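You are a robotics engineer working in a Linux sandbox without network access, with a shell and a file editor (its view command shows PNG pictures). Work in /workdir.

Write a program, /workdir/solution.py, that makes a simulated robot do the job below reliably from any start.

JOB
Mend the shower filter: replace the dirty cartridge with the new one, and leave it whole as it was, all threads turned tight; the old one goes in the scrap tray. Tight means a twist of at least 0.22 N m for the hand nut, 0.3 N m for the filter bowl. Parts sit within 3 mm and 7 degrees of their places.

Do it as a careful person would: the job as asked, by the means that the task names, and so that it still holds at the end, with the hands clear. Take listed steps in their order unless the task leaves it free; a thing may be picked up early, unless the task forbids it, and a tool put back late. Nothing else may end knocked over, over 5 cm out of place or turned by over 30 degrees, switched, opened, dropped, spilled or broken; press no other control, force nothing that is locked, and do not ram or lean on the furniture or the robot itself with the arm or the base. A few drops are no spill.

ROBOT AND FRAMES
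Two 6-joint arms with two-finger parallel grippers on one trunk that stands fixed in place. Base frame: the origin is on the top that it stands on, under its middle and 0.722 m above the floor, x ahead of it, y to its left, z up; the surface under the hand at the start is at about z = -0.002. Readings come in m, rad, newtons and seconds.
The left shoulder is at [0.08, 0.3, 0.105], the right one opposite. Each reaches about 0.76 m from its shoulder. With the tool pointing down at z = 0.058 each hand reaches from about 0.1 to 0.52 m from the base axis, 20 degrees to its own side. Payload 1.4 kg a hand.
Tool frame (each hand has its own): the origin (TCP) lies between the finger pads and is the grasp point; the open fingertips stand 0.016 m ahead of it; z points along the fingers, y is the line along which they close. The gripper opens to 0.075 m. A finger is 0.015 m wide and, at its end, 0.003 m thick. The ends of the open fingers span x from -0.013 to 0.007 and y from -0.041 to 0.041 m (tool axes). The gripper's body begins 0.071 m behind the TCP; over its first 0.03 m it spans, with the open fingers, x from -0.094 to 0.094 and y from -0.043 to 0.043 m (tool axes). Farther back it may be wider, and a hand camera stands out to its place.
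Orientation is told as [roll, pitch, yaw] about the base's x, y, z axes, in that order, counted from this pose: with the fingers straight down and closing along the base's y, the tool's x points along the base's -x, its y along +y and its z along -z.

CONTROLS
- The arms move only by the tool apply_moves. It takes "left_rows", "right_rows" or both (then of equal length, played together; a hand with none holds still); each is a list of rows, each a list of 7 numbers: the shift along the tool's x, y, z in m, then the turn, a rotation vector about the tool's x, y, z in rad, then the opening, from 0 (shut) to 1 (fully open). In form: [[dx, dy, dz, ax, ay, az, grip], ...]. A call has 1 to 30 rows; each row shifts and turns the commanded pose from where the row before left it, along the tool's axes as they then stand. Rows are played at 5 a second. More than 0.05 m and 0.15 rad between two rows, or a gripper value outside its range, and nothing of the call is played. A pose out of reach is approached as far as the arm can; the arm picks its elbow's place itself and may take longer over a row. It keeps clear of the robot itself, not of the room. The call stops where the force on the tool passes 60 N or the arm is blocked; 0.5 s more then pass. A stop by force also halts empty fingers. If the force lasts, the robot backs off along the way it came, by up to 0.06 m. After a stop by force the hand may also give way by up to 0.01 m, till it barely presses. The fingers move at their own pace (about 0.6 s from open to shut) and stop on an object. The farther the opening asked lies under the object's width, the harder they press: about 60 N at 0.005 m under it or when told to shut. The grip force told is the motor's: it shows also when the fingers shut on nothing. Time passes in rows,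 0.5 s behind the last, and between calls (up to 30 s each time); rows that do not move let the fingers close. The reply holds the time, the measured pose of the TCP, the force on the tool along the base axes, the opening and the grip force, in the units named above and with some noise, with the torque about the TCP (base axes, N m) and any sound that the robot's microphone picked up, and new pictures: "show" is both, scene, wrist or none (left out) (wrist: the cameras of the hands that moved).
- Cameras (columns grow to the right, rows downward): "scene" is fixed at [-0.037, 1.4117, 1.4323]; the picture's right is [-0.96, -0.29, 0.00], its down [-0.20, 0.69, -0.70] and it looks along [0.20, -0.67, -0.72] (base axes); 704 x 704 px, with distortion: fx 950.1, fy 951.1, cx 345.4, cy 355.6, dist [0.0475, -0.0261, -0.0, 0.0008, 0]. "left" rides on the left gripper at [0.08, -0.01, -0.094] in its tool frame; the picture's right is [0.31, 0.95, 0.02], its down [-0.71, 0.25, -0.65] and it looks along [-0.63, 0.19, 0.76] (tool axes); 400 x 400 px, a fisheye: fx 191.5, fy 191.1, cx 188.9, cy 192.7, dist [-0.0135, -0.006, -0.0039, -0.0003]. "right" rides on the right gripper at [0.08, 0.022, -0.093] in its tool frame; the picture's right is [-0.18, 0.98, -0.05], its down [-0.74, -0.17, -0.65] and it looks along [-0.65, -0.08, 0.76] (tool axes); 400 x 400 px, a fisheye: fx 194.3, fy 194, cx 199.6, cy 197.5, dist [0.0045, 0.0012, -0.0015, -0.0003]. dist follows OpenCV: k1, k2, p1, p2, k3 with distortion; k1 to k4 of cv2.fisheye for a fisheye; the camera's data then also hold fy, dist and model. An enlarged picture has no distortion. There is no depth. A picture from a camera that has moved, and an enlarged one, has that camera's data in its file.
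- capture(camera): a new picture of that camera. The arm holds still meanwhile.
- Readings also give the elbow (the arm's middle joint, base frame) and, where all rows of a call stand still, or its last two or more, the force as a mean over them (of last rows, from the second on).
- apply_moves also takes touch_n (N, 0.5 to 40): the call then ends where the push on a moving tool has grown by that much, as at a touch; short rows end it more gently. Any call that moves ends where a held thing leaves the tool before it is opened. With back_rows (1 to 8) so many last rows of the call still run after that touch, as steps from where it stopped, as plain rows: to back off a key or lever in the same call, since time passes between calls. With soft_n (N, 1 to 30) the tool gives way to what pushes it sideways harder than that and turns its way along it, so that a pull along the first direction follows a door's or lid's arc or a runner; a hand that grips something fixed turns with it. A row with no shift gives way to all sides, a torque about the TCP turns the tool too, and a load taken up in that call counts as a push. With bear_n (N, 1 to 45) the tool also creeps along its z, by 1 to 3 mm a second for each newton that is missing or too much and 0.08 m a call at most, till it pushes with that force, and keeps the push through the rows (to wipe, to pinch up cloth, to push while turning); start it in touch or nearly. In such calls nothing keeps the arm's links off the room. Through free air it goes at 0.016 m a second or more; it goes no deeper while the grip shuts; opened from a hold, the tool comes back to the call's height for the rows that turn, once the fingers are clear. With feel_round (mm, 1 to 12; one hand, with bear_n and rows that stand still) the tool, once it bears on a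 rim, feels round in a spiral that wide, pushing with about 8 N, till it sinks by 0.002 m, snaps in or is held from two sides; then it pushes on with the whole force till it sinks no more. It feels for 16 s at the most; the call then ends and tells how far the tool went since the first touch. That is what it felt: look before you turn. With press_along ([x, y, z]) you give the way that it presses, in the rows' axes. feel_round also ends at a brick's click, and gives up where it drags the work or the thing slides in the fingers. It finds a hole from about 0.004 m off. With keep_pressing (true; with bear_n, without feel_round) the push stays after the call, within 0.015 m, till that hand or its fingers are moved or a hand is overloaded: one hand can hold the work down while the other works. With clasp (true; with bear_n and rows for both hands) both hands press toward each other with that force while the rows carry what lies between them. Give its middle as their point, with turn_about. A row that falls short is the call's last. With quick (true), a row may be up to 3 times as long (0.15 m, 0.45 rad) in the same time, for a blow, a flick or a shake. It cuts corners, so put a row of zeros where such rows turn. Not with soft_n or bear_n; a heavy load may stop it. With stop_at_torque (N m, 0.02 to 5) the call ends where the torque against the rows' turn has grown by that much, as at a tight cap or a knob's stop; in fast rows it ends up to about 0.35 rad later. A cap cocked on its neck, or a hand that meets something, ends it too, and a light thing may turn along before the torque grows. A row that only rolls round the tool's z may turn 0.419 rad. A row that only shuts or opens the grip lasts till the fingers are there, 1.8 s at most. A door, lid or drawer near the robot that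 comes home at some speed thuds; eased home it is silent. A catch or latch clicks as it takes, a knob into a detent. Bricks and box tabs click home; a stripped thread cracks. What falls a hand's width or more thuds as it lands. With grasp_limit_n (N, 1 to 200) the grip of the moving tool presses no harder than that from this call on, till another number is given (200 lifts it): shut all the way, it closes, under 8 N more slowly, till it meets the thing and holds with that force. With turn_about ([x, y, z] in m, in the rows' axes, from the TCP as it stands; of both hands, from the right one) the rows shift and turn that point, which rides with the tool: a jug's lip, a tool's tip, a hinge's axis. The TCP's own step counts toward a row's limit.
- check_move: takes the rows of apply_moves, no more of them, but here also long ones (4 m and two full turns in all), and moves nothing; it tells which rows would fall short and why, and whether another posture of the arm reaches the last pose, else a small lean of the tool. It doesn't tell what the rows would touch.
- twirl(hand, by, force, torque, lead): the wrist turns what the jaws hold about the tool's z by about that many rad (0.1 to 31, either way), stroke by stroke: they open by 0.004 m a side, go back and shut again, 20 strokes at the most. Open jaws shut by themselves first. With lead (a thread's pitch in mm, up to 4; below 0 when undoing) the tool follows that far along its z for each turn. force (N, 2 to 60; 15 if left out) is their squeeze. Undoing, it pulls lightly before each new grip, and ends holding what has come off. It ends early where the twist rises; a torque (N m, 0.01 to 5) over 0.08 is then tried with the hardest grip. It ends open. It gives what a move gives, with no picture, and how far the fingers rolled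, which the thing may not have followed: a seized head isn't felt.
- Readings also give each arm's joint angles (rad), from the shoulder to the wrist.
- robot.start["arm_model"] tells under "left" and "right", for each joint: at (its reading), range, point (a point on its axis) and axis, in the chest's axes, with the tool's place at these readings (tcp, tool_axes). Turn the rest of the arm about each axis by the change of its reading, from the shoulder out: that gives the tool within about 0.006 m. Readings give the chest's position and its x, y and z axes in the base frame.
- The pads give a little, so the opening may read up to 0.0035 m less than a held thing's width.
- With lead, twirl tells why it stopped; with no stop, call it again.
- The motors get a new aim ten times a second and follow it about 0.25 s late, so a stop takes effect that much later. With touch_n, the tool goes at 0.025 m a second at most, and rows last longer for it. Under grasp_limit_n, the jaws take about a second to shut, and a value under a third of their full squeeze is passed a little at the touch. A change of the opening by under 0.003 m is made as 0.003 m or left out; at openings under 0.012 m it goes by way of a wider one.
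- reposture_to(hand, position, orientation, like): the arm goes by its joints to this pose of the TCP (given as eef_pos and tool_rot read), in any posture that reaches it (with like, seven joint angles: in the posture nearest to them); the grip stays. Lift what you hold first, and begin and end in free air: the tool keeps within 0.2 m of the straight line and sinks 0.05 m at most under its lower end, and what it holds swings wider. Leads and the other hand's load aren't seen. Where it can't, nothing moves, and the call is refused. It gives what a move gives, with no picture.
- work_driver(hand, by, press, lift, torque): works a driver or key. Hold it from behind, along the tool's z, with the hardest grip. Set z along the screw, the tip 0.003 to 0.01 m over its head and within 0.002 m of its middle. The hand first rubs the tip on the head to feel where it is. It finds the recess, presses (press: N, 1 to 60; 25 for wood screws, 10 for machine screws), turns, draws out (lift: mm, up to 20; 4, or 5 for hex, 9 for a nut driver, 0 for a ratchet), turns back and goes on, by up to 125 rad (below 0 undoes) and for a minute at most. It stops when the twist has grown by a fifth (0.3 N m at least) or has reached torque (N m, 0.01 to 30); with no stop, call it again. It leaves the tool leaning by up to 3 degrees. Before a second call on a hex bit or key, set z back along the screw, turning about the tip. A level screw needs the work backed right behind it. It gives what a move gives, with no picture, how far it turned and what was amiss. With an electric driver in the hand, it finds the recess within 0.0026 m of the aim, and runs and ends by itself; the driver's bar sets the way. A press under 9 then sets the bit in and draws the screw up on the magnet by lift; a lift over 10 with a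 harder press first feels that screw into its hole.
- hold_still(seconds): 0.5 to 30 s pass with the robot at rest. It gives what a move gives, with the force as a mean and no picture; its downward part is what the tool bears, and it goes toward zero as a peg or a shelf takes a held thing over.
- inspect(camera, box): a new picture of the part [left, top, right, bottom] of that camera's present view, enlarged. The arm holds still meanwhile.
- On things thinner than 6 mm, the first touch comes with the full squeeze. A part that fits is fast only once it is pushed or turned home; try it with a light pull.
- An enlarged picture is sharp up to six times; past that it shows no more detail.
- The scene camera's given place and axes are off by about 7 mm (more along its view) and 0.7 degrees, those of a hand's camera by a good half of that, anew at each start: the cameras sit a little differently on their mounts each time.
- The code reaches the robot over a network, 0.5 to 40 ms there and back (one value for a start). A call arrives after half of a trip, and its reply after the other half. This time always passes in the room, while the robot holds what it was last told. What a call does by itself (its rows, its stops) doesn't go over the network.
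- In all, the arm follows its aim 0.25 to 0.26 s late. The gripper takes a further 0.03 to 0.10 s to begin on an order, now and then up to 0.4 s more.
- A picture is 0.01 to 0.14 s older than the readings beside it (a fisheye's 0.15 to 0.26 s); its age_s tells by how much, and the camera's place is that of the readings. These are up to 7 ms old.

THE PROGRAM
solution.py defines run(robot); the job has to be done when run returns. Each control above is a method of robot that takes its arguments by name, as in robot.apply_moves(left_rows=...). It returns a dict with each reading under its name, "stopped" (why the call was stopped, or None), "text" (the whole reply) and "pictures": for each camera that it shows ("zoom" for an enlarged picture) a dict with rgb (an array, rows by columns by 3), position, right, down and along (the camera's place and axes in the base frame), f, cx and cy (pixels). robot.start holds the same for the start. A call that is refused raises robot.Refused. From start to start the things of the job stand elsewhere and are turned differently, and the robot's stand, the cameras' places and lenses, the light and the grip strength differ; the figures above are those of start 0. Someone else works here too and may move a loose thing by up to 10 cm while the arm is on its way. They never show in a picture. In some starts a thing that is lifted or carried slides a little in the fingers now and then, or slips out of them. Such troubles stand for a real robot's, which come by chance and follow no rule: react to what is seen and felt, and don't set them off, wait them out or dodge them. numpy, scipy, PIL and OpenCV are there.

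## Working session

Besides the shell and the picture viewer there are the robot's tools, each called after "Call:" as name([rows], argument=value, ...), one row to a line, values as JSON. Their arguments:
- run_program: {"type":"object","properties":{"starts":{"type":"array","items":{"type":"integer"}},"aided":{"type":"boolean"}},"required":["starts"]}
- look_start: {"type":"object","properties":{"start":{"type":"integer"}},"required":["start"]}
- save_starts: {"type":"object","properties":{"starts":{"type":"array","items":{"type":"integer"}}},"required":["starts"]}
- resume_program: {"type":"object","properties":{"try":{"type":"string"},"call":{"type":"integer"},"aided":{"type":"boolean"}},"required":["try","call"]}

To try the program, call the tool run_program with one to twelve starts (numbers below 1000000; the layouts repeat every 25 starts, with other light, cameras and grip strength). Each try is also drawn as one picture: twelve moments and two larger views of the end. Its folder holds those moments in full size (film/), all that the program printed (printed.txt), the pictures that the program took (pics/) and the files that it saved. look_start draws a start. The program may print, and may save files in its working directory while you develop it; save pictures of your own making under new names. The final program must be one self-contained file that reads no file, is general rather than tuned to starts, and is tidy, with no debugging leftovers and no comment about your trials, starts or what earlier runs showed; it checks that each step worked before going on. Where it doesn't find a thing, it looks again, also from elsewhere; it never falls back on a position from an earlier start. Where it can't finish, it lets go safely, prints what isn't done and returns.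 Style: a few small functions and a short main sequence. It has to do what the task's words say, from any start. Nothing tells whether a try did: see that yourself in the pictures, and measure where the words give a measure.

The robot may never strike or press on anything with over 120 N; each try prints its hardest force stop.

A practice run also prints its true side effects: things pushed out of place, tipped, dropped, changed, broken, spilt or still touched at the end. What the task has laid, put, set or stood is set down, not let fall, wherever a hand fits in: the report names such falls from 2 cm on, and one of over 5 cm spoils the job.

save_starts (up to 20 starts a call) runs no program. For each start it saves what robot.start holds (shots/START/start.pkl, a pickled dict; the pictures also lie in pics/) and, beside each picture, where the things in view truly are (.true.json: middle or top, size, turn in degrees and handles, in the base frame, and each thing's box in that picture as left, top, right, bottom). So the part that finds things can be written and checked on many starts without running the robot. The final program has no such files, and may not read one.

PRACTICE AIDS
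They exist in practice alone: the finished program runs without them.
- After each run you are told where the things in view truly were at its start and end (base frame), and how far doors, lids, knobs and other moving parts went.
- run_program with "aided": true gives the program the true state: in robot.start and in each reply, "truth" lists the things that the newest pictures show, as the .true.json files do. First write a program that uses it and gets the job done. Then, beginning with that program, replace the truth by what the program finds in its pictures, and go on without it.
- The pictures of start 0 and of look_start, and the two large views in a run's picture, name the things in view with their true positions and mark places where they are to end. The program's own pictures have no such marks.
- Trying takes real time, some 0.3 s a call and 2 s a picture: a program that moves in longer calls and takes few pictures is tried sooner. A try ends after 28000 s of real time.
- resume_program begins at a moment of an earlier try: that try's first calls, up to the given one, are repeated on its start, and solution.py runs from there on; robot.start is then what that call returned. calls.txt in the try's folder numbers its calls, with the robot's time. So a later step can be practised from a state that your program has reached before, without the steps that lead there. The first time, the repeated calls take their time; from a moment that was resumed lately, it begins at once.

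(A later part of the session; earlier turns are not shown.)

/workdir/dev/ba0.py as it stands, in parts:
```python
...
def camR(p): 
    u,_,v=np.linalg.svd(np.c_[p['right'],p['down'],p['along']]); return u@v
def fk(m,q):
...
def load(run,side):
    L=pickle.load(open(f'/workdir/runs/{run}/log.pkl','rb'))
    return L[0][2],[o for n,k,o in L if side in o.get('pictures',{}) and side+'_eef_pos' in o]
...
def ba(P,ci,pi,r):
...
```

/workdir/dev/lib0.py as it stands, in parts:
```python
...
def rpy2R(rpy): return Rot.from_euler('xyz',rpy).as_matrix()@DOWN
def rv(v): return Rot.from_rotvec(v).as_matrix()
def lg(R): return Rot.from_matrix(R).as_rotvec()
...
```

```bash
cd /workdir/dev && grep -v '^right\|^chest\|^left_[ejtg]' ../runs/006_start7/out.txt | sed 's/  */ /g; s/ q \[.*//' ; python3 ba0.py 006_start7 left | sed -n 2p; cat > bl.py <<'E'
from ba0 import *
run='006_start7';side='left';S,V=load(run,side); C,R,X,C0,R0,ci,pi,r=pickle.load(open(f'/workdir/runs/{run}/ba.pkl','rb'))
L=pickle.load(open(f'/workdir/runs/{run}/log.pkl','rb')); N=[k for n,k,o in L if n=='note']; m=S['arm_model'][side]
o=len(V)-len(N); pf,Rf,ax,po=fk(m,V[o+8][side+'_joint angles']); J=np.r_[np.cross(ax,C0[o+8]-po).T,ax.T]; Jt=np.r_[np.cross(ax,pf-po).T,ax.T]
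G=R0[o]@R[o].T; q0=N[0]['qc']+.03
for i,n in enumerate(N):
    k=o+i; dt=np.linalg.solve(J,np.r_[C[k]-C[o],lg(R[k]@R[o].T)])+N[0]['qm']-q0
    tau=Jt.T@np.r_[V[k]['left_mean force'],V[k]['left_ft_torque']]
    print(n['d'],((n['qm']-q0)*1e3).round(1),((dt-n['qm']+q0)*1e3)[[0,4,5]].round(1),tau[:3].round(2))
E
python3 bl.py | sed 's/  */ /g'
```

```text
up cmd [0.3978 0.2949 0.2307] err mm [ 0.5 1. -2.8] deg [-0.09 1.15 0.3 ] F [3.5 0.5 3.4] T [-0.04 0.06 0. ]
over cmd [0.3814 0.4021 0.05 ] err mm [1.4 0.9 4.8] deg [ 0.42 -0.59 -0.12] F [ 0.3 0.2 -0.2] T [ 0.02 0.01 -0.03]
[-0.52, -0.27, 0.99]
STOP stopped in row 11 (left hand): the force on the tool changed by as much as was asked; the commanded pose now lies on the row's line, as far along as the tool got
touch cmd [0.3814 0.4021 0. ] err mm [ 0.7 0.7 22.4] deg [ 0.34 -0.49 -0.12] F [-0.8 -1.2 1.6] T [-0.01 0.04 0. ]
time: 102.7
left_ft_force: [-0.8, -1.2, 1.6]
left_ft_torque: [-0.01, 0.04, 0.0]
left joints allow a turn about the tool's z of: [2.094, -2.094]
stopped in row 11 (left hand): the force on the tool changed by as much as was asked; the commanded pose now lies on the row's line, as far along as the tool got
still cmd [0.3814 0.4021 0. ] err mm [ 0.8 0.7 22.5] deg [ 0.34 -0.49 -0.12] F [-1.4 -1. 0.7] T [ 0. -0.01 0.05]
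[-1.06, -0.68, 1.04]
up20 cmd [0.3814 0.4021 0.02 ] err mm [-3.2 -1. 16. ] deg [-0.13 1.16 -0.01] F [ 0.3 0.5 -1.4] T [ 0.01 -0.03 -0.02]
[-0.06, 0.1, -1.52]
down5 cmd [0.3814 0.4021 0.015 ] err mm [-2.3 -0.8 20.7] deg [-0.09 1.05 -0.01] F [0.9 0.4 0.2] T [0.01 0.1 0.05]
[1.31, 0.44, -0.17]
down5 cmd [0.3814 0.4021 0.01 ] err mm [-0.1 0.3 23.3] deg [0.06 0.38 0.1 ] F [2.2 0.7 0.5] T [ 0.02 0.06 -0.01]
[1.56, 0.46, 0.6]
down5 cmd [0.3814 0.4021 0.005 ] err mm [-0.1 -0.1 24.4] deg [ 0.13 0.16 -0.01] F [0.6 0.1 0.6] T [ 0.02 0.01 -0.01]
[1.39, 0.02, 0.99]
down5 cmd [ 0.3814 0.4021 -0. ] err mm [ 0.5 -0.3 25.9] deg [ 0.25 -0.22 0.05] F [-0.8 0.3 0.8] T [-0.02 0.03 0. ]
[-0.36, 0.09, 1.1]
down5 cmd [ 0.3814 0.4021 -0.005 ] err mm [ 0.9 0.2 28. ] deg [ 0.27 -0.28 0.05] F [1. 0.2 0.8] T [0.01 0.03 0. ]
[-0.08, -0.14, 1.35]
down5 cmd [ 0.3814 0.4021 -0.01 ] err mm [ 1.1 0.2 31.8] deg [ 0.3 -0.39 -0.01] F [-0.3 0. 4.5] T [-0.07 0.04 0. ]
[-0.07, 0.19, 4.52]
down5 cmd [ 0.3814 0.4021 -0.015 ] err mm [ 1.2 -0.1 36.4] deg [ 0.3 -0.39 -0.01] F [0.5 0.5 7.9] T [-0.06 0.04 0. ]
[0.35, 0.49, 8.13]
down5 cmd [ 0.3814 0.4021 -0.02 ] err mm [ 1.3 0.6 41. ] deg [ 0.3 -0.38 0.1 ] F [ 1.4 1. 11.9] T [-0.07 0.19 0.02]
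[0.85, 0.52, 11.76]
down5 cmd [ 0.3814 0.4021 -0.025 ] err mm [ 1.3 0.4 45.7] deg [ 0.43 -0.59 -0. ] F [ 2.3 1.2 14.6] T [-0.06 0.2 -0.02]
[1.33, 0.8, 14.81]
down5 cmd [ 0.3814 0.4021 -0.03 ] err mm [ 0.8 0.6 50.4] deg [ 0.51 -0.86 -0. ] F [ 1.5 0.4 17.8] T [-0.05 0.2 0. ]
[1.3, 0.59, 17.34]
up50 cmd [0.3814 0.4021 0.02 ] err mm [-2. -1. 18.2] deg [-0.08 0.82 -0.01] F [-0.8 -0.3 -0.7] T [ 0. -0.04 0. ]
[-1.09, -0.53, -1.1]
repost cmd [0.3814 0.4021 0.07 ] err mm [-1.9 1.6 0.6] deg [ 0.18 -0.51 0.92] F [-5. -1.3 -1.5] T [ 0.06 -0.03 0.05]
time: 124.3
left_ft_force: [-5.0, -1.3, -1.5]
left_ft_torque: [0.06, -0.03, 0.05]
twirl cmd [0.3814 0.4021 0.07 ] err mm [-1.5 2.1 0.5] deg [ 0.23 -0.4 0.57] F [-2.6 -0.7 -0.2] T [-0.01 -0.02 0.01]
time: 126.3
left_ft_force: [-2.6, -0.7, -0.2]
left_mean force: [-2.85, -0.41, -0.94]
left_ft_torque: [-0.01, -0.02, 0.01]
fingers rolled: 0.0
strokes: 0
stopped: the jaws are shut, and hold nothing
pts 674 obs 11745 median px 0.21165267950844555
-30 [-22.4 -13.2 -25.3 -16.2 -21.6 -22.3] [0. 0. 0.] [0.19 0.51 0.52]
-20 [-18.6 -12.1 -25.9 -14.7 -21.2 -21.6] [-4. -0.5 -0.9] [-0.03 0.04 0.01]
-18 [-19.7 -12.1 -25.8 -14.6 -21.6 -22.6] [-2.5 0.3 0.5] [-0.01 -0.23 -0.63]
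-15 [-16.9 -13.2 -24. -15.6 -17.8 -13.6] [-5.6 -1.5 -1.2] [-0.14 -0.05 -0. ]
-12 [-17. -12.7 -14.9 -15.1 -17.7 -13.7] [-5.7 -1.3 -1.1] [-0.03 -0.11 -0.3 ]
-9 [-13.4 -12.4 -13.2 -13.3 -12.8 -14.2] [-6.1 -1.2 -0.1] [-0.11 -0.13 -0.05]
-6 [-10.7 -12.4 -11.7 -9.8 -10.1 -12.5] [-7.1 -1.9 -1.8] [-0.06 -0.12 0.04]
-3 [ -5.9 -11.3 -9.7 -10.1 -6.4 -3.4] [-6.3 -1. -0.4] [-0.11 -0.32 -0.31]
0 [ -5.3 -4.2 -10.5 -3.2 -6.2 -3. ] [-6.6 -0.7 -1.2] [-0.14 -0.28 -0.33]
3 [-4. -3.9 1.1 -1.2 -6.3 -3.6] [-6.1 0.9 -0.6] [-0.12 -0.09 0.07]
6 [-3.3 -0.5 0.8 0.8 -4.4 1.7] [-6.4 1.8 0.2] [-0.2 -0.2 -0.14]
9 [3.9 2.1 3.6 3.4 4.4 3.8] [-6.7 1.7 -0.5] [-0.12 -0.11 0.04]
12 [6.5 4.2 7.3 5.6 6.2 6.3] [-7.9 0.6 -2.3] [-0.2 -0.29 -0.4 ]
15 [ 8.6 7.7 9.4 7. 8.7 13.9] [-7.3 1.8 -1.6] [-0.06 -0.2 -0.11]
18 [16.5 9.6 11. 11.6 14.2 15.8] [-7.5 4.6 -1.1] [-0.16 -0.25 -0.14]
21 [15.3 14.7 13.7 14.9 14.3 16.6] [-5.7 5.6 -1.2] [-0.09 -0.26 -0.18]
18 [15. 14.4 14.3 15.6 14.1 16.3] [-5.3 5.9 -0.8] [ 0.02 -0.23 -0.3 ]
15 [13.5 14.4 13.8 16. 13.7 14.9] [-3.9 6.4 0.7] [ 0.06 -0.23 -0.43]
12 [11.5 15.4 12.8 15.9 12.7 14.9] [-2. 7.3 0.5] [0.09 0.23 0.63]
9 [11.1 14.9 13. 15.3 14.2 16.4] [-1.6 5.6 -1.1] [0.11 0.18 0.59]
6 [ 9.3 15.1 8.9 15.1 11.6 8. ] [-0.9 5.6 -0.5] [0.22 0.34 0.46]
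3 [ 8.2 14.2 8.8 14.1 11.6 7.9] [-1.2 5.3 -0.4] [0.09 0.35 0.52]
0 [ 5.4 13.4 5.8 11.8 7.4 7.1] [-0.2 6.8 0.6] [0.17 0.41 0.38]
-3 [-0.5 8.8 2.8 8.4 4.2 3.4] [0.6 6. 2.1] [0.03 0.36 0.33]
-6 [-1.6 5.8 1.7 3.5 0.9 -3.3] [-0.9 3.8 1.6] [0.19 0.35 0.3 ]
-9 [-5.3 0.9 -3.6 1.7 -1.1 -2.9] [-0.7 2.5 0.2] [0.08 0.4 0.47]
-12 [-8.3 -1.7 -6.9 -4.4 -4.5 -3.9] [0.5 3.3 1.1] [0.2 0.2 0.05]
-15 [-10.1 -1. -14.9 -4. -7.6 -9.3] [-1. 1.8 0.5] [0.15 0.23 0.19]
-18 [-10.2 -1.7 -15.5 -4.7 -7.6 -9.3] [-0.8 2. 0.8] [0.16 0.37 0.49]
-21 [-14.4 -7.7 -14.9 -11.3 -10.8 -9.5] [-0.3 1.1 1. ] [0.22 0.29 0.35]
-18 [-14.3 -11.8 -14.6 -14.5 -11.9 -16.8] [-0.7 1.3 1.7] [0.21 0.13 0.07]
-15 [-14.3 -11.8 -14.1 -14.9 -13.1 -14.9] [-0.8 1.9 -0.5] [0.07 0.05 0.11]
-12 [-12.2 -10.5 -15. -13.4 -11.6 -11.2] [-3. 0.1 -0.7] [ 0.02 -0.1 -0.07]
-9 [-11.2 -9.5 -15.5 -11.9 -11.6 -11.2] [-3.8 0.2 -0.4] [-0.05 -0.34 -0.59]
-6 [ -9.7 -10.9 -12.7 -12.3 -11. -9.8] [-5.7 -0.6 -2.2] [-0.09 -0.29 -0.35]
-3 [ -7.8 -9.5 -7.5 -11.9 -6. -2.5] [-6.4 -1. -1. ] [-0.17 -0.26 -0.33]
0 [-3.4 -3.6 -7.2 -6.2 -4.8 -2.1] [-5.7 1. 0.9] [-0.15 -0.24 -0.36]
3 [-2.2 -3. -3.2 -3.7 -4.7 -1.9] [-5.7 1.6 0.4] [-0.18 -0.14 -0.16]
6 [ 0.1 2.1 0.9 2. -0.9 5.9] [-6.5 1.7 -0.8] [-0.17 -0.09 0.11]
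9 [-0.8 4. 3.2 2.8 -2.6 4.1] [-5.7 3.4 1.1] [-0.16 -0.19 -0.16]
12 [ 1.8 5.3 5.8 5.9 -2.1 5.6] [-4.8 4. 1. ] [-0.16 -0.29 -0.41]
```

```bash
cd /workdir
cd dev; cat > px.py <<'E'
from ba0 import *
from scipy.ndimage import map_coordinates, gaussian_filter
from scipy.optimize import minimize
def proj(p,d):
    r=np.hypot(d[...,0],d[...,1]); t=np.arctan2(r,d[...,2]); k=p['dist']; td=t*(1+k[0]*t**2+k[1]*t**4+k[2]*t**6+k[3]*t**8)
    return p['cx']+p['f']*td*d[...,0]/r, p['cy']+p['fy']*td*d[...,1]/r
out=[]
for run,cam in (('005_start4',[-1.6,1.1,-.8,-1.9,-.2,.3]),('005_start16',[3.4,-.2,-.6,-2.3,1.3,.9]),('005_start12',[3.1,-.6,2,1,-3.1,-2.1])):
    L=pickle.load(open(f'/workdir/runs/{run}/log.pkl','rb'))
    i=[k for k,l in enumerate(L) if l[0]=='inspect'][0]
    F=L[i-1][2]['pictures']['left']; Z=L[i][2]['pictures']['zoom']; o=L[i-1][2]
    g=lambda a,s: gaussian_filter(a.mean(2),s)-gaussian_filter(a.mean(2),3*s)
    gz=g(Z['rgb'].astype(float),2.2); gf=g(F['rgb'].astype(float),1)
    v,u=np.mgrid[20:380:2,20:380:2]
    def c(x):
        d=np.stack([(u-Z['cx'])/Z['f']*(1+x[2]),(v-Z['cy'])/Z['f']*(1+x[2]),np.ones(u.shape)],-1); a,b=proj(F,d)
        return -np.corrcoef(map_coordinates(gf,[b+x[1],a+x[0]],order=3).ravel(),gz[v,u].ravel())[0,1]
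    s=minimize(c,[0.1,0.1,0.001],method='Nelder-Mead',options=dict(xatol=1e-3,initial_simplex=[[0,0,0],[.3,0,0],[0,.3,0],[0,0,.005]])); print(run,s.x,s.fun,'zoom',Z['f']/F['f'])
    p=np.array(o['left_eef_pos']); R=rpy2R(o['left_tool_rot']); cam=np.array(cam)*1e-3
    Ct=R.T@(Z['position']-p)+cam[:3]; Rt=R.T@camR(Z)@rv(cam[3:]); print(Ct)
    for sy in (-1,1):
        zz,xx=np.mgrid[-.05:.025:.0002,-.04:.02:.0002]
        d=(np.stack([xx,np.full(xx.shape,sy*.0375),zz],-1)-Ct)@Rt
        im=cv2.remap(Z['rgb'],(Z['cx']+Z['f']*d[...,0]/d[...,2]-.5).astype('f4'),(Z['cy']+Z['f']*d[...,1]/d[...,2]-.5).astype('f4'),cv2.INTER_CUBIC)
        im=(255*(im/255.)**.55).astype('u1'); im[::50,::3]=(255,0,0); im[::3,::50]=(255,0,0); im[250,::2]=(0,255,0); im[::2,200]=(0,255,0); out.append(im)
cv2.imwrite('m1.png',np.hstack(out)[...,::-1])
for s in [0,1,2,3,4,5,7,8,9,10,11,12,13,14,15,16,17,18,19,20]:
    d=pickle.load(open(f'/workdir/shots/{s}/start.pkl','rb'))
    print(*[((rpy2R(d[h+'_tool_rot']).T@(d[h]['position']-d[h+'_eef_pos']))*1e3).round().astype(int) for h in ('left','right')],d['left']['f'],end='; ')
E
python3 px.py | sed 's/  */ /g'
```

```text
005_start4 [-0.3532 -0.6003 0.0009] -0.9641221574672045 zoom 1.855470737913486
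[ 0.0813 -0.0192 -0.0977]
005_start16 [-0.4147 -0.6045 0.0008] -0.9381368504260623 zoom 1.8469440164355422
[ 0.0805 -0.0231 -0.097 ]
005_start12 [-0.4134 -0.6207 0.0011] -0.9458573012498821 zoom 1.8606965174129353
[ 0.0833 -0.0166 -0.0955]Traceback (most recent call last):
  File "/workdir/dev/px.py", line 29, in <module>
    print(*[((rpy2R(d[h+'_tool_rot']).T@(d[h]['position']-d[h+'_eef_pos']))*1e3).round().astype(int) for h in ('left','right')],d['left']['f'],end='; ')
                                         ~^^^
KeyError: 'left'
```

View /workdir/dev/m1.png

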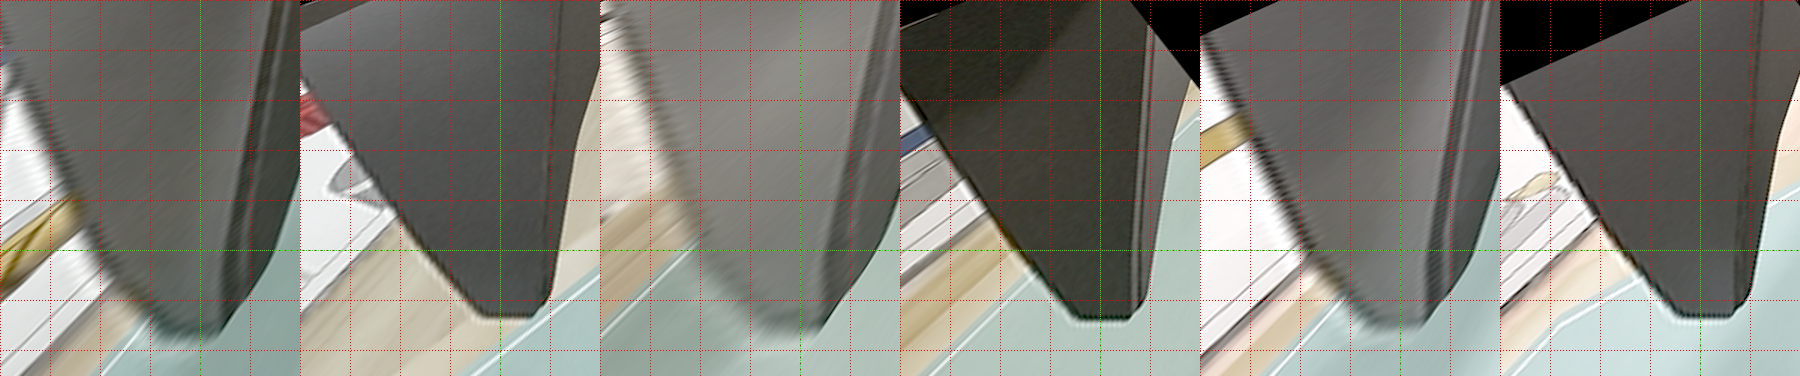

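```bash
cd /workdir
mkdir -p dev/src && cd dev/src && cat > a_base.py <<'E'
"""Replace the dirty cartridge of the shower filter.

The arms first calibrate themselves from their hand cameras. The parts are then found by
fitting their outlines to pictures, taken off the rod, and put back round the new cartridge.
Lengths are in metres, angles in radians, and poses are 4 x 4 matrices in the base frame.
"""
import itertools
from dataclasses import dataclass

import cv2
import numpy as np
from numpy.linalg import inv, norm
from scipy.spatial.transform import Rotation

UP = np.array([0.0, 0.0, 1.0])
FINGERS_DOWN = np.diag([-1.0, 1.0, -1.0])


class Failed(Exception):
    """A step could not be done."""


# ---------------------------------------------------------------- geometry

def turn(vector):
    return cv2.Rodrigues(np.asarray(vector, float))[0]


def frame(position=(0, 0, 0), axes=np.eye(3)):
    pose = np.eye(4)
    pose[:3, :3], pose[:3, 3] = axes, position
    return pose


def moved(pose, shift=(0, 0, 0), spin=(0, 0, 0)):
    """The pose shifted, and turned about its own origin, along the base axes."""
    return frame(pose[:3, 3] + shift, turn(spin) @ pose[:3, :3])


def gap(start, end):
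    """The shift and spin, as six numbers, that take one pose to another."""
    spin = cv2.Rodrigues(end[:3, :3] @ start[:3, :3].T)[0].ravel()
    return np.r_[end[:3, 3] - start[:3, 3], spin]


def apply(pose, points):
    return np.asarray(points) @ pose[:3, :3].T + pose[:3, 3]


def unit(vectors):
    return vectors / (norm(vectors, axis=-1, keepdims=True) + 1e-12)


def squared_up(columns):
    return Rotation.from_matrix(np.transpose(columns)).as_matrix()


def bearing(vector):
    return np.arctan2(vector[1], vector[0])


def heading(angle):
    return np.array([np.cos(angle), np.sin(angle), 0.0])


E
cat > b_view.py <<'E'
# ---------------------------------------------------------------- cameras

class View:
    """A picture with the lens and pose of the camera that took it."""

    def __init__(self, picture):
        self.rgb = picture["rgb"]
        self.focal = np.array([picture["f"], picture.get("fy", picture["f"])])
        self.centre = np.array([picture["cx"], picture["cy"]]) - 0.5
        self.fisheye = picture.get("model") == "fisheye"
        self.bulge = np.r_[1.0, picture.get("dist", [])[:4 if self.fisheye else 2]][::-1]
        axes = squared_up([picture[name] for name in ("right", "down", "along")])
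        self.pose = frame(picture["position"], axes)

    def pixels(self, points):
        local = apply(inv(self.pose), points)
        off_axis = norm(local[..., :2], axis=-1, keepdims=True) + 1e-12
        angle = np.minimum(np.arctan2(off_axis, local[..., 2:]), 1.5)
        radius = angle if self.fisheye else np.tan(np.minimum(angle, 1.1))
        radius = radius * np.polyval(self.bulge, radius ** 2)
        return self.centre + self.focal * local[..., :2] * radius / off_axis

    def rays(self, pixels):
        """Unit directions in the camera's own axes."""
        flat = (np.asarray(pixels) - self.centre) / self.focal
        radius = seen = norm(flat, axis=-1, keepdims=True)
        for _ in range(6):
            radius = seen / np.polyval(self.bulge, radius ** 2)
        angle = radius if self.fisheye else np.arctan(radius)
        return np.concatenate([unit(flat) * np.sin(angle), np.cos(angle)], axis=-1)

    def shows(self, pixels):
        side = len(self.rgb)
        inside = (np.abs(pixels - (side - 1) / 2) < side / 2 - 2).all(axis=-1)
        return inside & (norm(pixels - self.centre, axis=-1) < side / 2) if self.fisheye else inside


E
cat > c_arm.py <<'E'
# ---------------------------------------------------------------- arms

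class Arm:
    """One arm, moved in true poses: the errors of its readings and its friction are made up for."""

    TRAIL = np.array([4, 7, 7, 7, 6, 6]) * 1e-3     # how far a moving joint trails its command
    PLAY = np.array([3, 0, 0, 0, 1.3, 0.6]) * 1e-3  # half the free play that gravity leaves
    # How large each error may be: 6 joint zeros, 6 sags, the camera's shift and its spin.
    ERROR_SIZES = np.r_[0.001, 0.02, 0.02, 0.05, 0.05, 0.05, 0, 0.01, 0.01, 0.01, 0.1, 0,
                        [0.003] * 3, [0.004] * 3]

    def __init__(self, robot, side):
        self.robot, self.side = robot, side
        model, chest = robot.start["arm_model"][side], np.array(robot.start["chest position"])
        real = np.ptp(model["range"], axis=1) > 0
        self.zero, self.limits = np.array(model["at"])[real], np.array(model["range"])[real].T
        self.axes = unit(np.array(model["axis"])[real])
        self.pivots = np.array(model["point"])[real] + chest
        self.zero_pose = frame(model["tcp"] + chest, squared_up(model["tool_axes"]))
        self.base = self.pivots[0] * [1, 1, 0]
        self.errors, self.slack, self.motors = np.zeros(18), np.zeros(6), self.zero
        self.grip = 1.0
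        self.note(robot.start)
        self.command, self.aim, self.lead = self.read_pose, self.pose, np.zeros(6)
        self.mount = inv(self.read_pose) @ View(robot.start["pictures"][side]).pose

    def chain(self, joints):
        """The tool's pose at these joint angles, and its Jacobian."""
        link, axes, pivots = np.eye(4), [], []
        for axis, pivot, angle in zip(self.axes, self.pivots, joints - self.zero):
            axes.append(link[:3, :3] @ axis)
            pivots.append(apply(link, pivot))
            spin = turn(axis * angle)
            link = link @ frame(pivot - spin @ pivot, spin)
        tool = link @ self.zero_pose
        return tool, np.c_[np.cross(axes, tool[:3, 3] - pivots), axes].T

    def joints_for(self, pose, guess=None):
        joints = self.motors if guess is None else guess
        for _ in range(40):
            tool, jacobian = self.chain(joints)
            miss = gap(tool, pose)
            if norm(miss) < 2e-5:
                break
            step = np.linalg.solve(jacobian.T @ jacobian + 1e-5 * np.eye(6), jacobian.T @ miss)
            joints = np.clip(joints + step / max(1, 3 * np.abs(step).max()), *self.limits)
        return joints

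    def misreading(self, motors, errors):
        """How far the joints stand from their readings, play apart."""
        return errors[:6] - errors[6:12] * self.chain(motors)[1][2]

    def true_pose(self, motors, slack, errors):
        return self.chain(motors + self.misreading(motors, errors) - slack)[0]

    def camera_mount(self, errors):
        return moved(self.mount, errors[12:15], errors[15:])

    def note(self, reply, way=()):
        """Take in a reply; way holds the motor angles that were aimed at on the way there."""
        self.reply = reply
        axes = Rotation.from_euler("xyz", self.reading("tool_rot")).as_matrix() @ FINGERS_DOWN
        self.read_pose = frame(self.reading("eef_pos"), axes)
        now = self.joints_for(self.read_pose, way[-1] if len(way) else None)
        last_run = now - self.motors
        for motors in way:
            last_run = np.where(np.abs(now - motors) > 0.03, now - motors, last_run)
        self.motors, self.slack = now, np.clip(self.slack + last_run, -self.PLAY, self.PLAY)
        self.pose = self.true_pose(self.motors, self.slack, self.errors)

    def reading(self, name):
        return np.array(self.reply[f"{self.side}_{name}"])


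E
cat > d_calib.py <<'E'
# ---------------------------------------------------------------- self-calibration

def shared_sights(views):
    """Features seen in two views, as the two views' numbers and the ray in each."""
    sift = cv2.SIFT_create(contrastThreshold=0.02, enable_precise_upscale=True)
    found = [sift.detectAndCompute(cv2.cvtColor(v.rgb, cv2.COLOR_RGB2GRAY), None) for v in views]
    spots = [np.array([key.pt for key in keys]) for keys, _ in found]
    marks = [np.sqrt(mark / mark.sum(axis=1, keepdims=True)) for _, mark in found]
    sights = []
    for i, j in itertools.combinations(range(len(views)), 2):
        unlike = 1 - marks[i] @ marks[j].T
        best, second = np.partition(unlike, 1, axis=1)[:, :2].T
        here, there = spots[i], spots[j][unlike.argmin(axis=1)]
        good = (best < 0.45 * second) & (norm(here - there, axis=1) > 4)
        good &= views[i].shows(here) & views[j].shows(there)
        sights.append((np.full(good.sum(), i), np.full(good.sum(), j),
                       views[i].rays(here[good]), views[j].rays(there[good])))
    return [np.concatenate(column) for column in zip(*sights)]


def calibrate(arm, views):
    """Find the arm's errors that make the rays to each shared feature meet."""
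    first, second, first_rays, second_rays = shared_sights(views)

    def cameras(scaled):
        errors = scaled * arm.ERROR_SIZES
        tools = [arm.true_pose(view.motors, view.slack, errors) for view in views]
        return np.array(tools) @ arm.camera_mount(errors)

    def misses(scaled):
        poses = cameras(scaled)
        baseline = unit(poses[first, :3, 3] - poses[second, :3, 3])
        a = np.cross(baseline, np.einsum("nij,nj->ni", poses[first, :3, :3], first_rays))
        b = np.cross(baseline, np.einsum("nij,nj->ni", poses[second, :3, :3], second_rays))
        return (np.cross(a, b) * baseline).sum(axis=1) / norm(np.c_[a, b], axis=1)

    scaled, nudges = np.zeros(18), np.eye(18)
    for tolerance in np.r_[np.geomspace(0.05, 0.003, 8), [0.003] * 4]:
        miss = misses(scaled)
        slope = np.array([misses(scaled + 1e-3 * nudge) - miss for nudge in nudges]) * 1e3
        weighted = slope / (1 + (miss / tolerance) ** 2) ** 2 / 0.005 ** 2
        scaled -= np.linalg.solve(weighted @ slope.T + nudges, weighted @ miss + scaled)
    arm.errors = scaled * arm.ERROR_SIZES
    for view, pose in zip(views, cameras(scaled)):
        view.pose = pose
    return np.median(np.abs(miss)), len(miss), np.sqrt(np.diag(inv(weighted @ slope.T + nudges))) * arm.ERROR_SIZES


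E
cd .. && cat > build.py <<'E'
import sys,glob
src=''.join(open(f).read() for f in sorted(glob.glob('/workdir/dev/src/*.py'))).rstrip()+'\n'
open('/workdir/dev/core.py','w').write(src)
if len(sys.argv)>1:
    extra='' if sys.argv[1]=='final' else '\n\n'+open('/workdir/dev/devtail.py').read()+''.join(open('/workdir/dev/'+f).read() for f in sys.argv[1:] if f!='dev')
    open('/workdir/solution.py','w').write(src+extra)
E
python3 build.py; cat > tcal.py <<'E'
from core import *
import pickle,sys,time
np.set_printoptions(suppress=True,linewidth=200,precision=4)
for run in ('005_start4','005_start16','005_start12'):
    L=pickle.load(open(f'/workdir/runs/{run}/log.pkl','rb'))
    class R: start=L[0][2]
    arm=Arm(R,'left'); V=[]
    for n,k,o in L:
        if 'left_eef_pos' in o:
            arm.note(o)
            if 'left' in o['pictures']:
                v=View(o['pictures']['left']); v.motors=arm.motors; v.slack=arm.slack; V.append(v)
    for sub in (V[:37],V[:11],V[11:23],V[0:37:3],V[1:37:3]):
        t=time.time(); m,n,sd=calibrate(arm,sub); print(len(sub),round(m*191,2),n,round(time.time()-t,1),(arm.errors*1e3).round(1))
    print('sd',(sd*1e3).round(1))
E
python3 tcal.py | sed 's/  */ /g'
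```

```text
37 0.23 27276 5.4 [ -0. -0.7 3.6 -61. 30.2 -38.5 0. 14.2 9. -9.9 62.6 0. -1. 0.8 -0.8 -0.9 -3.2 0.1]
11 0.2 3239 1.1 [ 0. 0.6 3.9 -58. 30.9 -38.6 0. 9.9 -0.3 -4.2 57.8 0. -2.1 0.4 -0.9 -0.5 -2.2 0.2]
12 0.19 4974 1.3 [ -0. 11.1 5.4 -69.8 29.8 -37.6 0. -1.6 1.1 0.2 57.9 0. 0.5 0.8 -0.1 -1.2 -3. 0. ]
13 0.23 2833 1.3 [ -0. 3. 5.9 -62.2 30.3 -37.1 0. 9.3 -0. -2.7 35.6 0. -1.4 0.4 -1.4 -1.9 -2.5 0.2]
12 0.21 2437 1.2 [ 0. -2.7 12. -62.6 30.9 -38.4 0. 2.3 2.1 -0.3 48. 0. -1.8 1.2 -2.1 -0.3 -3.3 0. ]
sd [ 1. 4.8 6.9 3.9 1. 4.2 0. 7.4 7.3 8.9 13.8 0. 0.6 0.6 1.1 0.8 1. 3.9]
37 0.27 19735 5.1 [ 0. 14.8 -1.5 33.5 -22.5 -17.2 0. 17. 8.9 15.1 68.8 0. 3.2 -0.3 -0.4 -1.7 -0.2 0.1]
11 0.23 2013 1.1 [ 0. 17.3 22. 19.9 -24.8 -10.6 0. 8.2 2.3 0.5 108.6 0. 3.4 0.4 0.4 -2.9 0.5 -0.1]
12 0.23 3889 1.3 [ 0. 11.1 13.9 21.3 -23.4 -19.5 0. 11. 15. 12.5 54.2 0. 2.5 -0.5 -1.4 -1.8 -0. 0.1]
13 0.29 2026 1.3 [ -0. 19.2 -2.6 31.8 -24.1 -17. 0. 11.2 6.4 5.2 24.8 0. 2.8 -0.5 -1.4 -2.5 0.1 0.1]
12 0.25 1820 1.1 [ -0. 12. 13.8 29.6 -25.2 -12.9 0. 5.2 3.4 1.6 105. 0. 3.1 0.4 -1. -2.4 -0.3 -0.1]
sd [ 1. 5.8 6.9 3.1 1.4 4.2 0. 6.8 7.9 9.1 15.2 0. 0.5 0.6 1. 1. 1.2 3.9]
37 0.24 21209 5.1 [ -0. 17. 2.9 -29.3 27.4 -20.1 0. 13.5 3.2 8.6 59.3 0. 3.7 -1. 1.8 3.7 1.4 0.3]
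11 0.2 2570 1.2 [ -0. 20.3 -1.2 -20.1 27.8 -17.3 0. 3.4 -2.4 -0.8 56.6 0. 2.7 -0.9 1.9 4.2 1.9 0.2]
12 0.2 4256 1.3 [ -0. 24.7 -8. -25.8 27.6 -19.8 0. 5.1 6.7 6.1 59.8 0. 4.2 -0.9 1.4 3.6 1.7 0.2]
13 0.25 2131 1.3 [ -0. 18.1 3.6 -30.6 28.2 -18.1 0. 5.7 1.5 -1.3 57.4 0. 2.9 -1.6 0.2 2.7 2.4 0.4]
12 0.22 2113 1.2 [ 0. 13.8 11.3 -32.5 27.3 -20.3 0. 2.7 3.6 1.1 38.3 0. 3.1 -0.5 0.4 3.5 0.3 0.2]
sd [ 1. 5.2 7.1 3.9 1. 4.2 0. 7.9 7.5 9. 15.9 0. 0.6 0.7 1.2 0.9 1.1 3.9]
```

```bash
cd /workdir/dev && python3 - <<'E'
s=open('src/c_arm.py').read()
s=s.replace('''    # How large each error may be: 6 joint zeros, 6 sags, the camera's shift and its spin.
    ERROR_SIZES = np.r_[0.001, 0.02, 0.02, 0.05, 0.05, 0.05, 0, 0.01, 0.01, 0.01, 0.1, 0,
                        [0.003] * 3, [0.004] * 3]
''','''    # The errors: 6 joint zeros, 6 sags per metre of lever, the camera's shift and its spin.
    USUAL_ERRORS = np.r_[[0] * 6, 0, 14, 10, 8, 60, 0, [0] * 6] * 1e-3
    ERROR_SIZES = np.r_[0, 15, 15, 50, 50, 50, 0, 5, 5, 8, 15, 0, [3] * 3, [4] * 3] * 1e-3
''').replace("self.errors, self.slack, self.motors = np.zeros(18)","self.errors, self.slack, self.motors = self.USUAL_ERRORS").replace("        self.grip = 1.0\n","        self.grip, self.views = 1.0, []\n")
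s=s.rstrip()+'''

    def motors_for(self, pose, guess=None):
        joints = self.joints_for(pose, guess)
        return joints - self.misreading(joints - self.errors[:6], self.errors)

    def reaches(self, pose):
        motors = self.motors_for(pose, self.zero)
        spare = min((motors - self.limits[0]).min(), (self.limits[1] - motors).min())
        return spare > 0.03 and norm(gap(self.true_pose(motors, 0, self.errors), pose)) < 1e-3

    def stance(self, position, lean, swing=0.0):
        """A pose with level jaws, the fingers leaning away from the arm's base, swung about z."""
        facing = bearing(position - self.base) + swing
        return frame(position, turn(UP * facing) @ turn([0, -lean, 0]) @ FINGERS_DOWN)

    def play(self, commands, way=(), **options):
        """Send commanded poses as rows; tells why the robot stopped, if it did."""
        for first in range(0, len(commands), 30):
            poses = [self.command] + commands[first:first + 30]
            steps = [gap(a, b).reshape(2, 3) for a, b in zip(poses, poses[1:])]
            rows = [[*(step @ pose[:3, :3]).ravel().tolist(), self.grip] for step, pose in zip(steps, poses)]
            reply = self.robot.apply_moves(**{f"{self.side}_rows": rows}, **options)
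            row = re.search(r"row (\\d+)", reply["stopped"] or "")
            done = min(int(row[1]), len(rows)) if row else len(rows)
            self.note(reply, way[first:first + done])
            self.command = poses[done]
            if reply["stopped"]:
                line, behind = unit(steps[done - 1]), gap(self.command, self.read_pose).reshape(2, 3)
                self.command = moved(self.command, *(line * (line * behind).sum(axis=1)[:, None]))
                self.aim, self.lead = self.pose, np.zeros(6)
                return reply["stopped"]
        return None

    def move(self, *poses, speed=0.15, rest=0, **options):
        """Go through the poses in straight lines, each joint's command leading by what it trails."""
        way, commands, most = [self.motors_for(self.aim)], [], self.TRAIL + self.PLAY
        for pose in poses:
            shift, spin = gap(self.aim, pose).reshape(2, 3)
            count = int(max(norm(shift) * 5 / speed, norm(spin) / 0.115)) + 1
            for share in np.arange(1, count + 1) / count:
                way.append(self.motors_for(moved(self.aim, share * shift, share * spin), way[-1]))
                self.lead = np.clip(self.lead + 4 * (way[-1] - way[-2]),
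                                    np.minimum(-most, 0.8 * self.lead), np.maximum(most, 0.8 * self.lead))
                commands.append(self.chain(way[-1] + self.lead)[0])
            self.aim = pose
        return self.play(commands + commands[-1:] * rest, way[1:], **options)

    def settle(self, within=0.0006, point=(0, 0, 0), tries=10):
        """Correct the command till a point of the tool is where it is aimed."""
        wanted = self.motors_for(self.aim)
        for _ in range(tries):
            if norm(apply(self.aim, point) - apply(self.pose, point)) < within:
                return True
            short = wanted + self.slack - self.motors
            ahead = np.sign(short)
            least = np.where(np.abs(short) > 0.001, 0.3 * self.TRAIL + self.PLAY, -np.inf)
            self.lead = ahead * np.maximum(ahead * self.lead + 0.8 * np.abs(short), least)
            self.lead = np.clip(self.lead, -4 * self.TRAIL, 4 * self.TRAIL)
            self.play([self.chain(wanted + self.lead)[0]])
        return False

    def jaws(self, width, force=200):
        """Open or shut the fingers; tells the opening that they come to."""
        self.grip = float(min(width / 0.075, 1))
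        self.play([self.command], grasp_limit_n=force)
        return self.reading("gripper_width")

    def look(self, at=None, reach=0.04):
        """The hand camera's whole view, or an enlargement of what lies within reach of a point."""
        camera = self.pose @ self.camera_mount(self.errors)
        if at is None:
            view = View(self.robot.capture(camera=self.side)["pictures"][self.side])
        else:
            self.lens.pose = camera
            reply = self.robot.inspect(camera=self.side, box=self.lens.box(at, reach))
            view = View(reply["pictures"]["zoom"])
        view.pose, view.motors, view.slack = camera, self.motors, self.slack
        return view


'''
s=s.replace('''        self.mount = inv(self.read_pose) @ View(robot.start["pictures"][side]).pose
''','''        self.lens = View(robot.start["pictures"][side])
        self.mount = inv(self.read_pose) @ self.lens.pose
''')
open('src/c_arm.py','w').write(s)
s=open('src/a_base.py').read().replace("import itertools\n","import itertools\nimport re\n"); open('src/a_base.py','w').write(s)
s=open('src/b_view.py').read().rstrip()+'''

    def box(self, point, reach):
        """The square of the picture that shows all within reach of a point."""
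        side = len(self.rgb)
        half = np.clip(self.focal[0] * reach / norm(point - self.pose[:3, 3]), side / 14, side / 3.5)
        middle = np.clip(self.pixels(point), half, side - half)
        return [int(edge) for edge in (*(middle - half), *(middle + half))]


'''
open('src/b_view.py','w').write(s)
s=open('src/d_calib.py').read().replace("errors = scaled * arm.ERROR_SIZES","errors = arm.USUAL_ERRORS + scaled * arm.ERROR_SIZES")
s=s.replace("""    for view, pose in zip(views, cameras(scaled)):""","""    arm.aim = arm.pose = arm.true_pose(arm.motors, arm.slack, arm.errors)
    for view, pose in zip(views, cameras(scaled)):""")
s+='''# Bearing toward the other arm, reach, height, lean and swing of the views from above the work.
SURVEY = [(-0.35, 0.24, 0.23, 0.50, 0.0), (-0.45, 0.25, 0.24, 0.70, 0.8), (-0.10, 0.37, 0.34, 1.15, 0.4),
          (0.00, 0.17, 0.22, 0.40, 0.0), (0.10, 0.26, 0.24, 0.80, 0.9), (0.30, 0.22, 0.30, 1.00, 0.0),
          (0.40, 0.26, 0.24, 0.75, -0.8), (0.55, 0.38, 0.32, 1.10, -0.3), (0.60, 0.20, 0.22, 0.45, 0.4),
          (0.80, 0.32, 0.23, 0.55, 0.1), (0.85, 0.26, 0.24, 0.80, -0.9), (0.30, 0.26, 0.22, 0.45, -0.2)]


def survey(arm):
    """Rise, look at the work from all round, and calibrate the arm on these pictures."""
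    inward = -np.sign(arm.base[1])
    arm.move(arm.stance(arm.pose[:3, 3] * [1, 1, 0] + UP * 0.23, 0.6))
    for toward, reach, height, lean, swing in SURVEY:
        spot = arm.base + heading(inward * toward) * reach + UP * height
        arm.move(arm.stance(spot, lean, inward * swing), rest=2)
        arm.views.append(arm.look())
    return calibrate(arm, arm.views)


'''
open('src/d_calib.py','w').write(s)
E
cat > devtail.py <<'E'
# ======== dev only
import sys, pickle, time, traceback
np.set_printoptions(suppress=True, linewidth=250, precision=4)
class Log:
    def __init__(s, robot): s.r=robot; s.log=[('start',{},robot.start)]; s.start=robot.start; s.Refused=robot.Refused; s.T={}; s.see(robot.start); s.n=0
    def see(s,o):
        for t in o.get('truth',[]):
            if 'centre' in t: s.T[t['name']]=t
    def __getattr__(s, n):
        def f(**k):
            o=getattr(s.r,n)(**k); s.n+=1; s.see(o)
            s.log.append((n,k,{a:b for a,b in o.items() if a not in ('left','right','scene','zoom','pictures')}))
            if o.get('stopped'): print('  STOP call',s.n,o['stopped'])
            snd=[l for l in o['text'].split('\n') if 'sound' in l or 'heard' in l]
            if snd: print('  SOUND call',s.n,snd)
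            return o
        return f
    def tr(s,name):
        t=s.T.get(name); return t and (t['centre'],t['yaw'],t['tilt'])
VIEWS=[]
_look=Arm.look
def look(self,*a,**k):
    v=_look(self,*a,**k); v.n=self.robot.n; v.tool=self.pose; v.truth=dict(self.robot.T); v.side=self.side; VIEWS.append(v); return v
Arm.look=look
EXTRA={}
def dev(fn):
    def run(robot):
        out=sys.stdout; sys.stdout=open('out.txt','w',buffering=1); robot=Log(robot); t=time.time()
        try: fn(robot)
        except BaseException: traceback.print_exc(file=sys.stdout); out.write('EXC '+traceback.format_exc()[-300:])
        finally:
            keep=('rgb','focal','centre','fisheye','bulge','pose','motors','slack','n','tool','truth','side')
            pickle.dump(dict(log=robot.log,views=[{k:x for k,x in v.__dict__.items() if k in keep} for v in VIEWS],extra=EXTRA),open('log.pkl','wb'))
            print('real time',round(time.time()-t),'cpu',round(time.process_time())); sys.stdout.flush()
    return run
E
cat > e1.py <<'E'
@dev
def run(robot):
    c=np.array(robot.T['filter bowl']['centre']); top=c*[1,1,0]+UP*robot.T['filter bowl']['foot_top_z'][1]
    arm=Arm(robot,'left' if c[1]>0 else 'right')
    m,n,sd=survey(arm); print(m*191,n,(arm.errors*1e3).round(1),(sd*1e3).round(1),sep='\n')
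    for sw in (-.8,.8,0):
        arm.move(arm.stance(top+UP*.045,.55 if sw else .4,sw),rest=2); arm.views.append(arm.look()); arm.look(top-UP*.015,.045); arm.look(c,.1)
    yaw=np.radians(robot.T['service board']['yaw']); mat=c*[1,1,0]-heading(yaw)*.2
    arm.move(arm.stance(mat+UP*.21,.6))
    for sw in (-.5,.5):
        arm.move(arm.stance(mat+UP*.1,.15,sw),rest=2); arm.views.append(arm.look())
    m,n,sd=calibrate(arm,arm.views); print(m*191,n,(arm.errors*1e3).round(1),(sd*1e3).round(1),sep='\n')
    for v in VIEWS: v.pose=arm.true_pose(v.motors,v.slack,arm.errors)@arm.camera_mount(arm.errors)
    rng=np.random.default_rng(0); _p=arm.play
    def play(*a,**k):
        r=_p(*a,**k); print((gap(arm.aim,arm.pose)[:3]*1e3).round(1),end=' '); return r
    arm.play=play
    for i in range(12):
        arm.move(arm.stance(mat+UP*.09+rng.uniform(-.02,.02,3),.25)); print(arm.settle(.0004))
        if i%3==0:
            for k in range(4): arm.move(moved(arm.aim,-UP*.002))
            print('<down')
E
python3 build.py e1.py && python3 - <<'E'
from core import *
import pickle
class R: start=pickle.load(open('/workdir/shots/0/start.pkl','rb'))
for side in ('left','right'):
  arm=Arm(R,side); inward = -np.sign(arm.base[1])
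  for toward, reach, height, lean, swing in SURVEY:
    spot = arm.base + heading(inward * toward) * reach + UP * height; p=arm.stance(spot, lean, inward * swing)
    if side=='left' or not arm.reaches(p): print(arm.reaches(p),spot.round(2),arm.motors_for(p).round(2),(p@arm.mount)[:3,3].round(2))
E
```

```text
True [0.29 0.38 0.23] [-0.35 -0.33  1.7   1.27  1.57  0.  ] [0.18 0.33 0.28]
True [0.29 0.41 0.24] [-0.71 -0.28  1.66  1.37  0.97 -0.94] [0.17 0.44 0.26]
True [0.43 0.34 0.34] [-0.31 -0.21  1.52  0.75  1.02 -0.28] [0.31 0.36 0.31]
True [0.23 0.3  0.22] [ 0.   -0.49  1.8   1.43  1.57  0.  ] [0.12 0.29 0.28]
True [0.32 0.27 0.24] [-0.23 -0.24  1.65  1.38  0.82 -1.1 ] [0.24 0.37 0.25]
True [0.27 0.23 0.3 ] [ 0.3  -0.71  1.82  1.02  1.57  0.  ] [0.15 0.26 0.28]
True [0.3  0.2  0.24] [ 0.68 -0.27  1.67  1.32  2.22  0.94] [0.19 0.14 0.26]
True [0.38 0.1  0.32] [ 0.7  -0.21  1.57  0.71  1.97  0.21] [0.26 0.12 0.29]
True [0.23 0.19 0.22] [ 0.53 -0.42  1.77  1.38  1.37 -0.43] [0.16 0.28 0.27]
True [0.28 0.07 0.23] [ 0.78 -0.09  1.53  1.15  1.51 -0.1 ] [0.2  0.15 0.27]
True [0.23 0.1  0.24] [ 1.18 -0.24  1.65  1.38  2.32  1.1 ] [0.11 0.09 0.25]
True [0.31 0.22 0.22] [ 0.33 -0.22  1.65  1.27  1.67  0.21] [0.2  0.22 0.27]
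```

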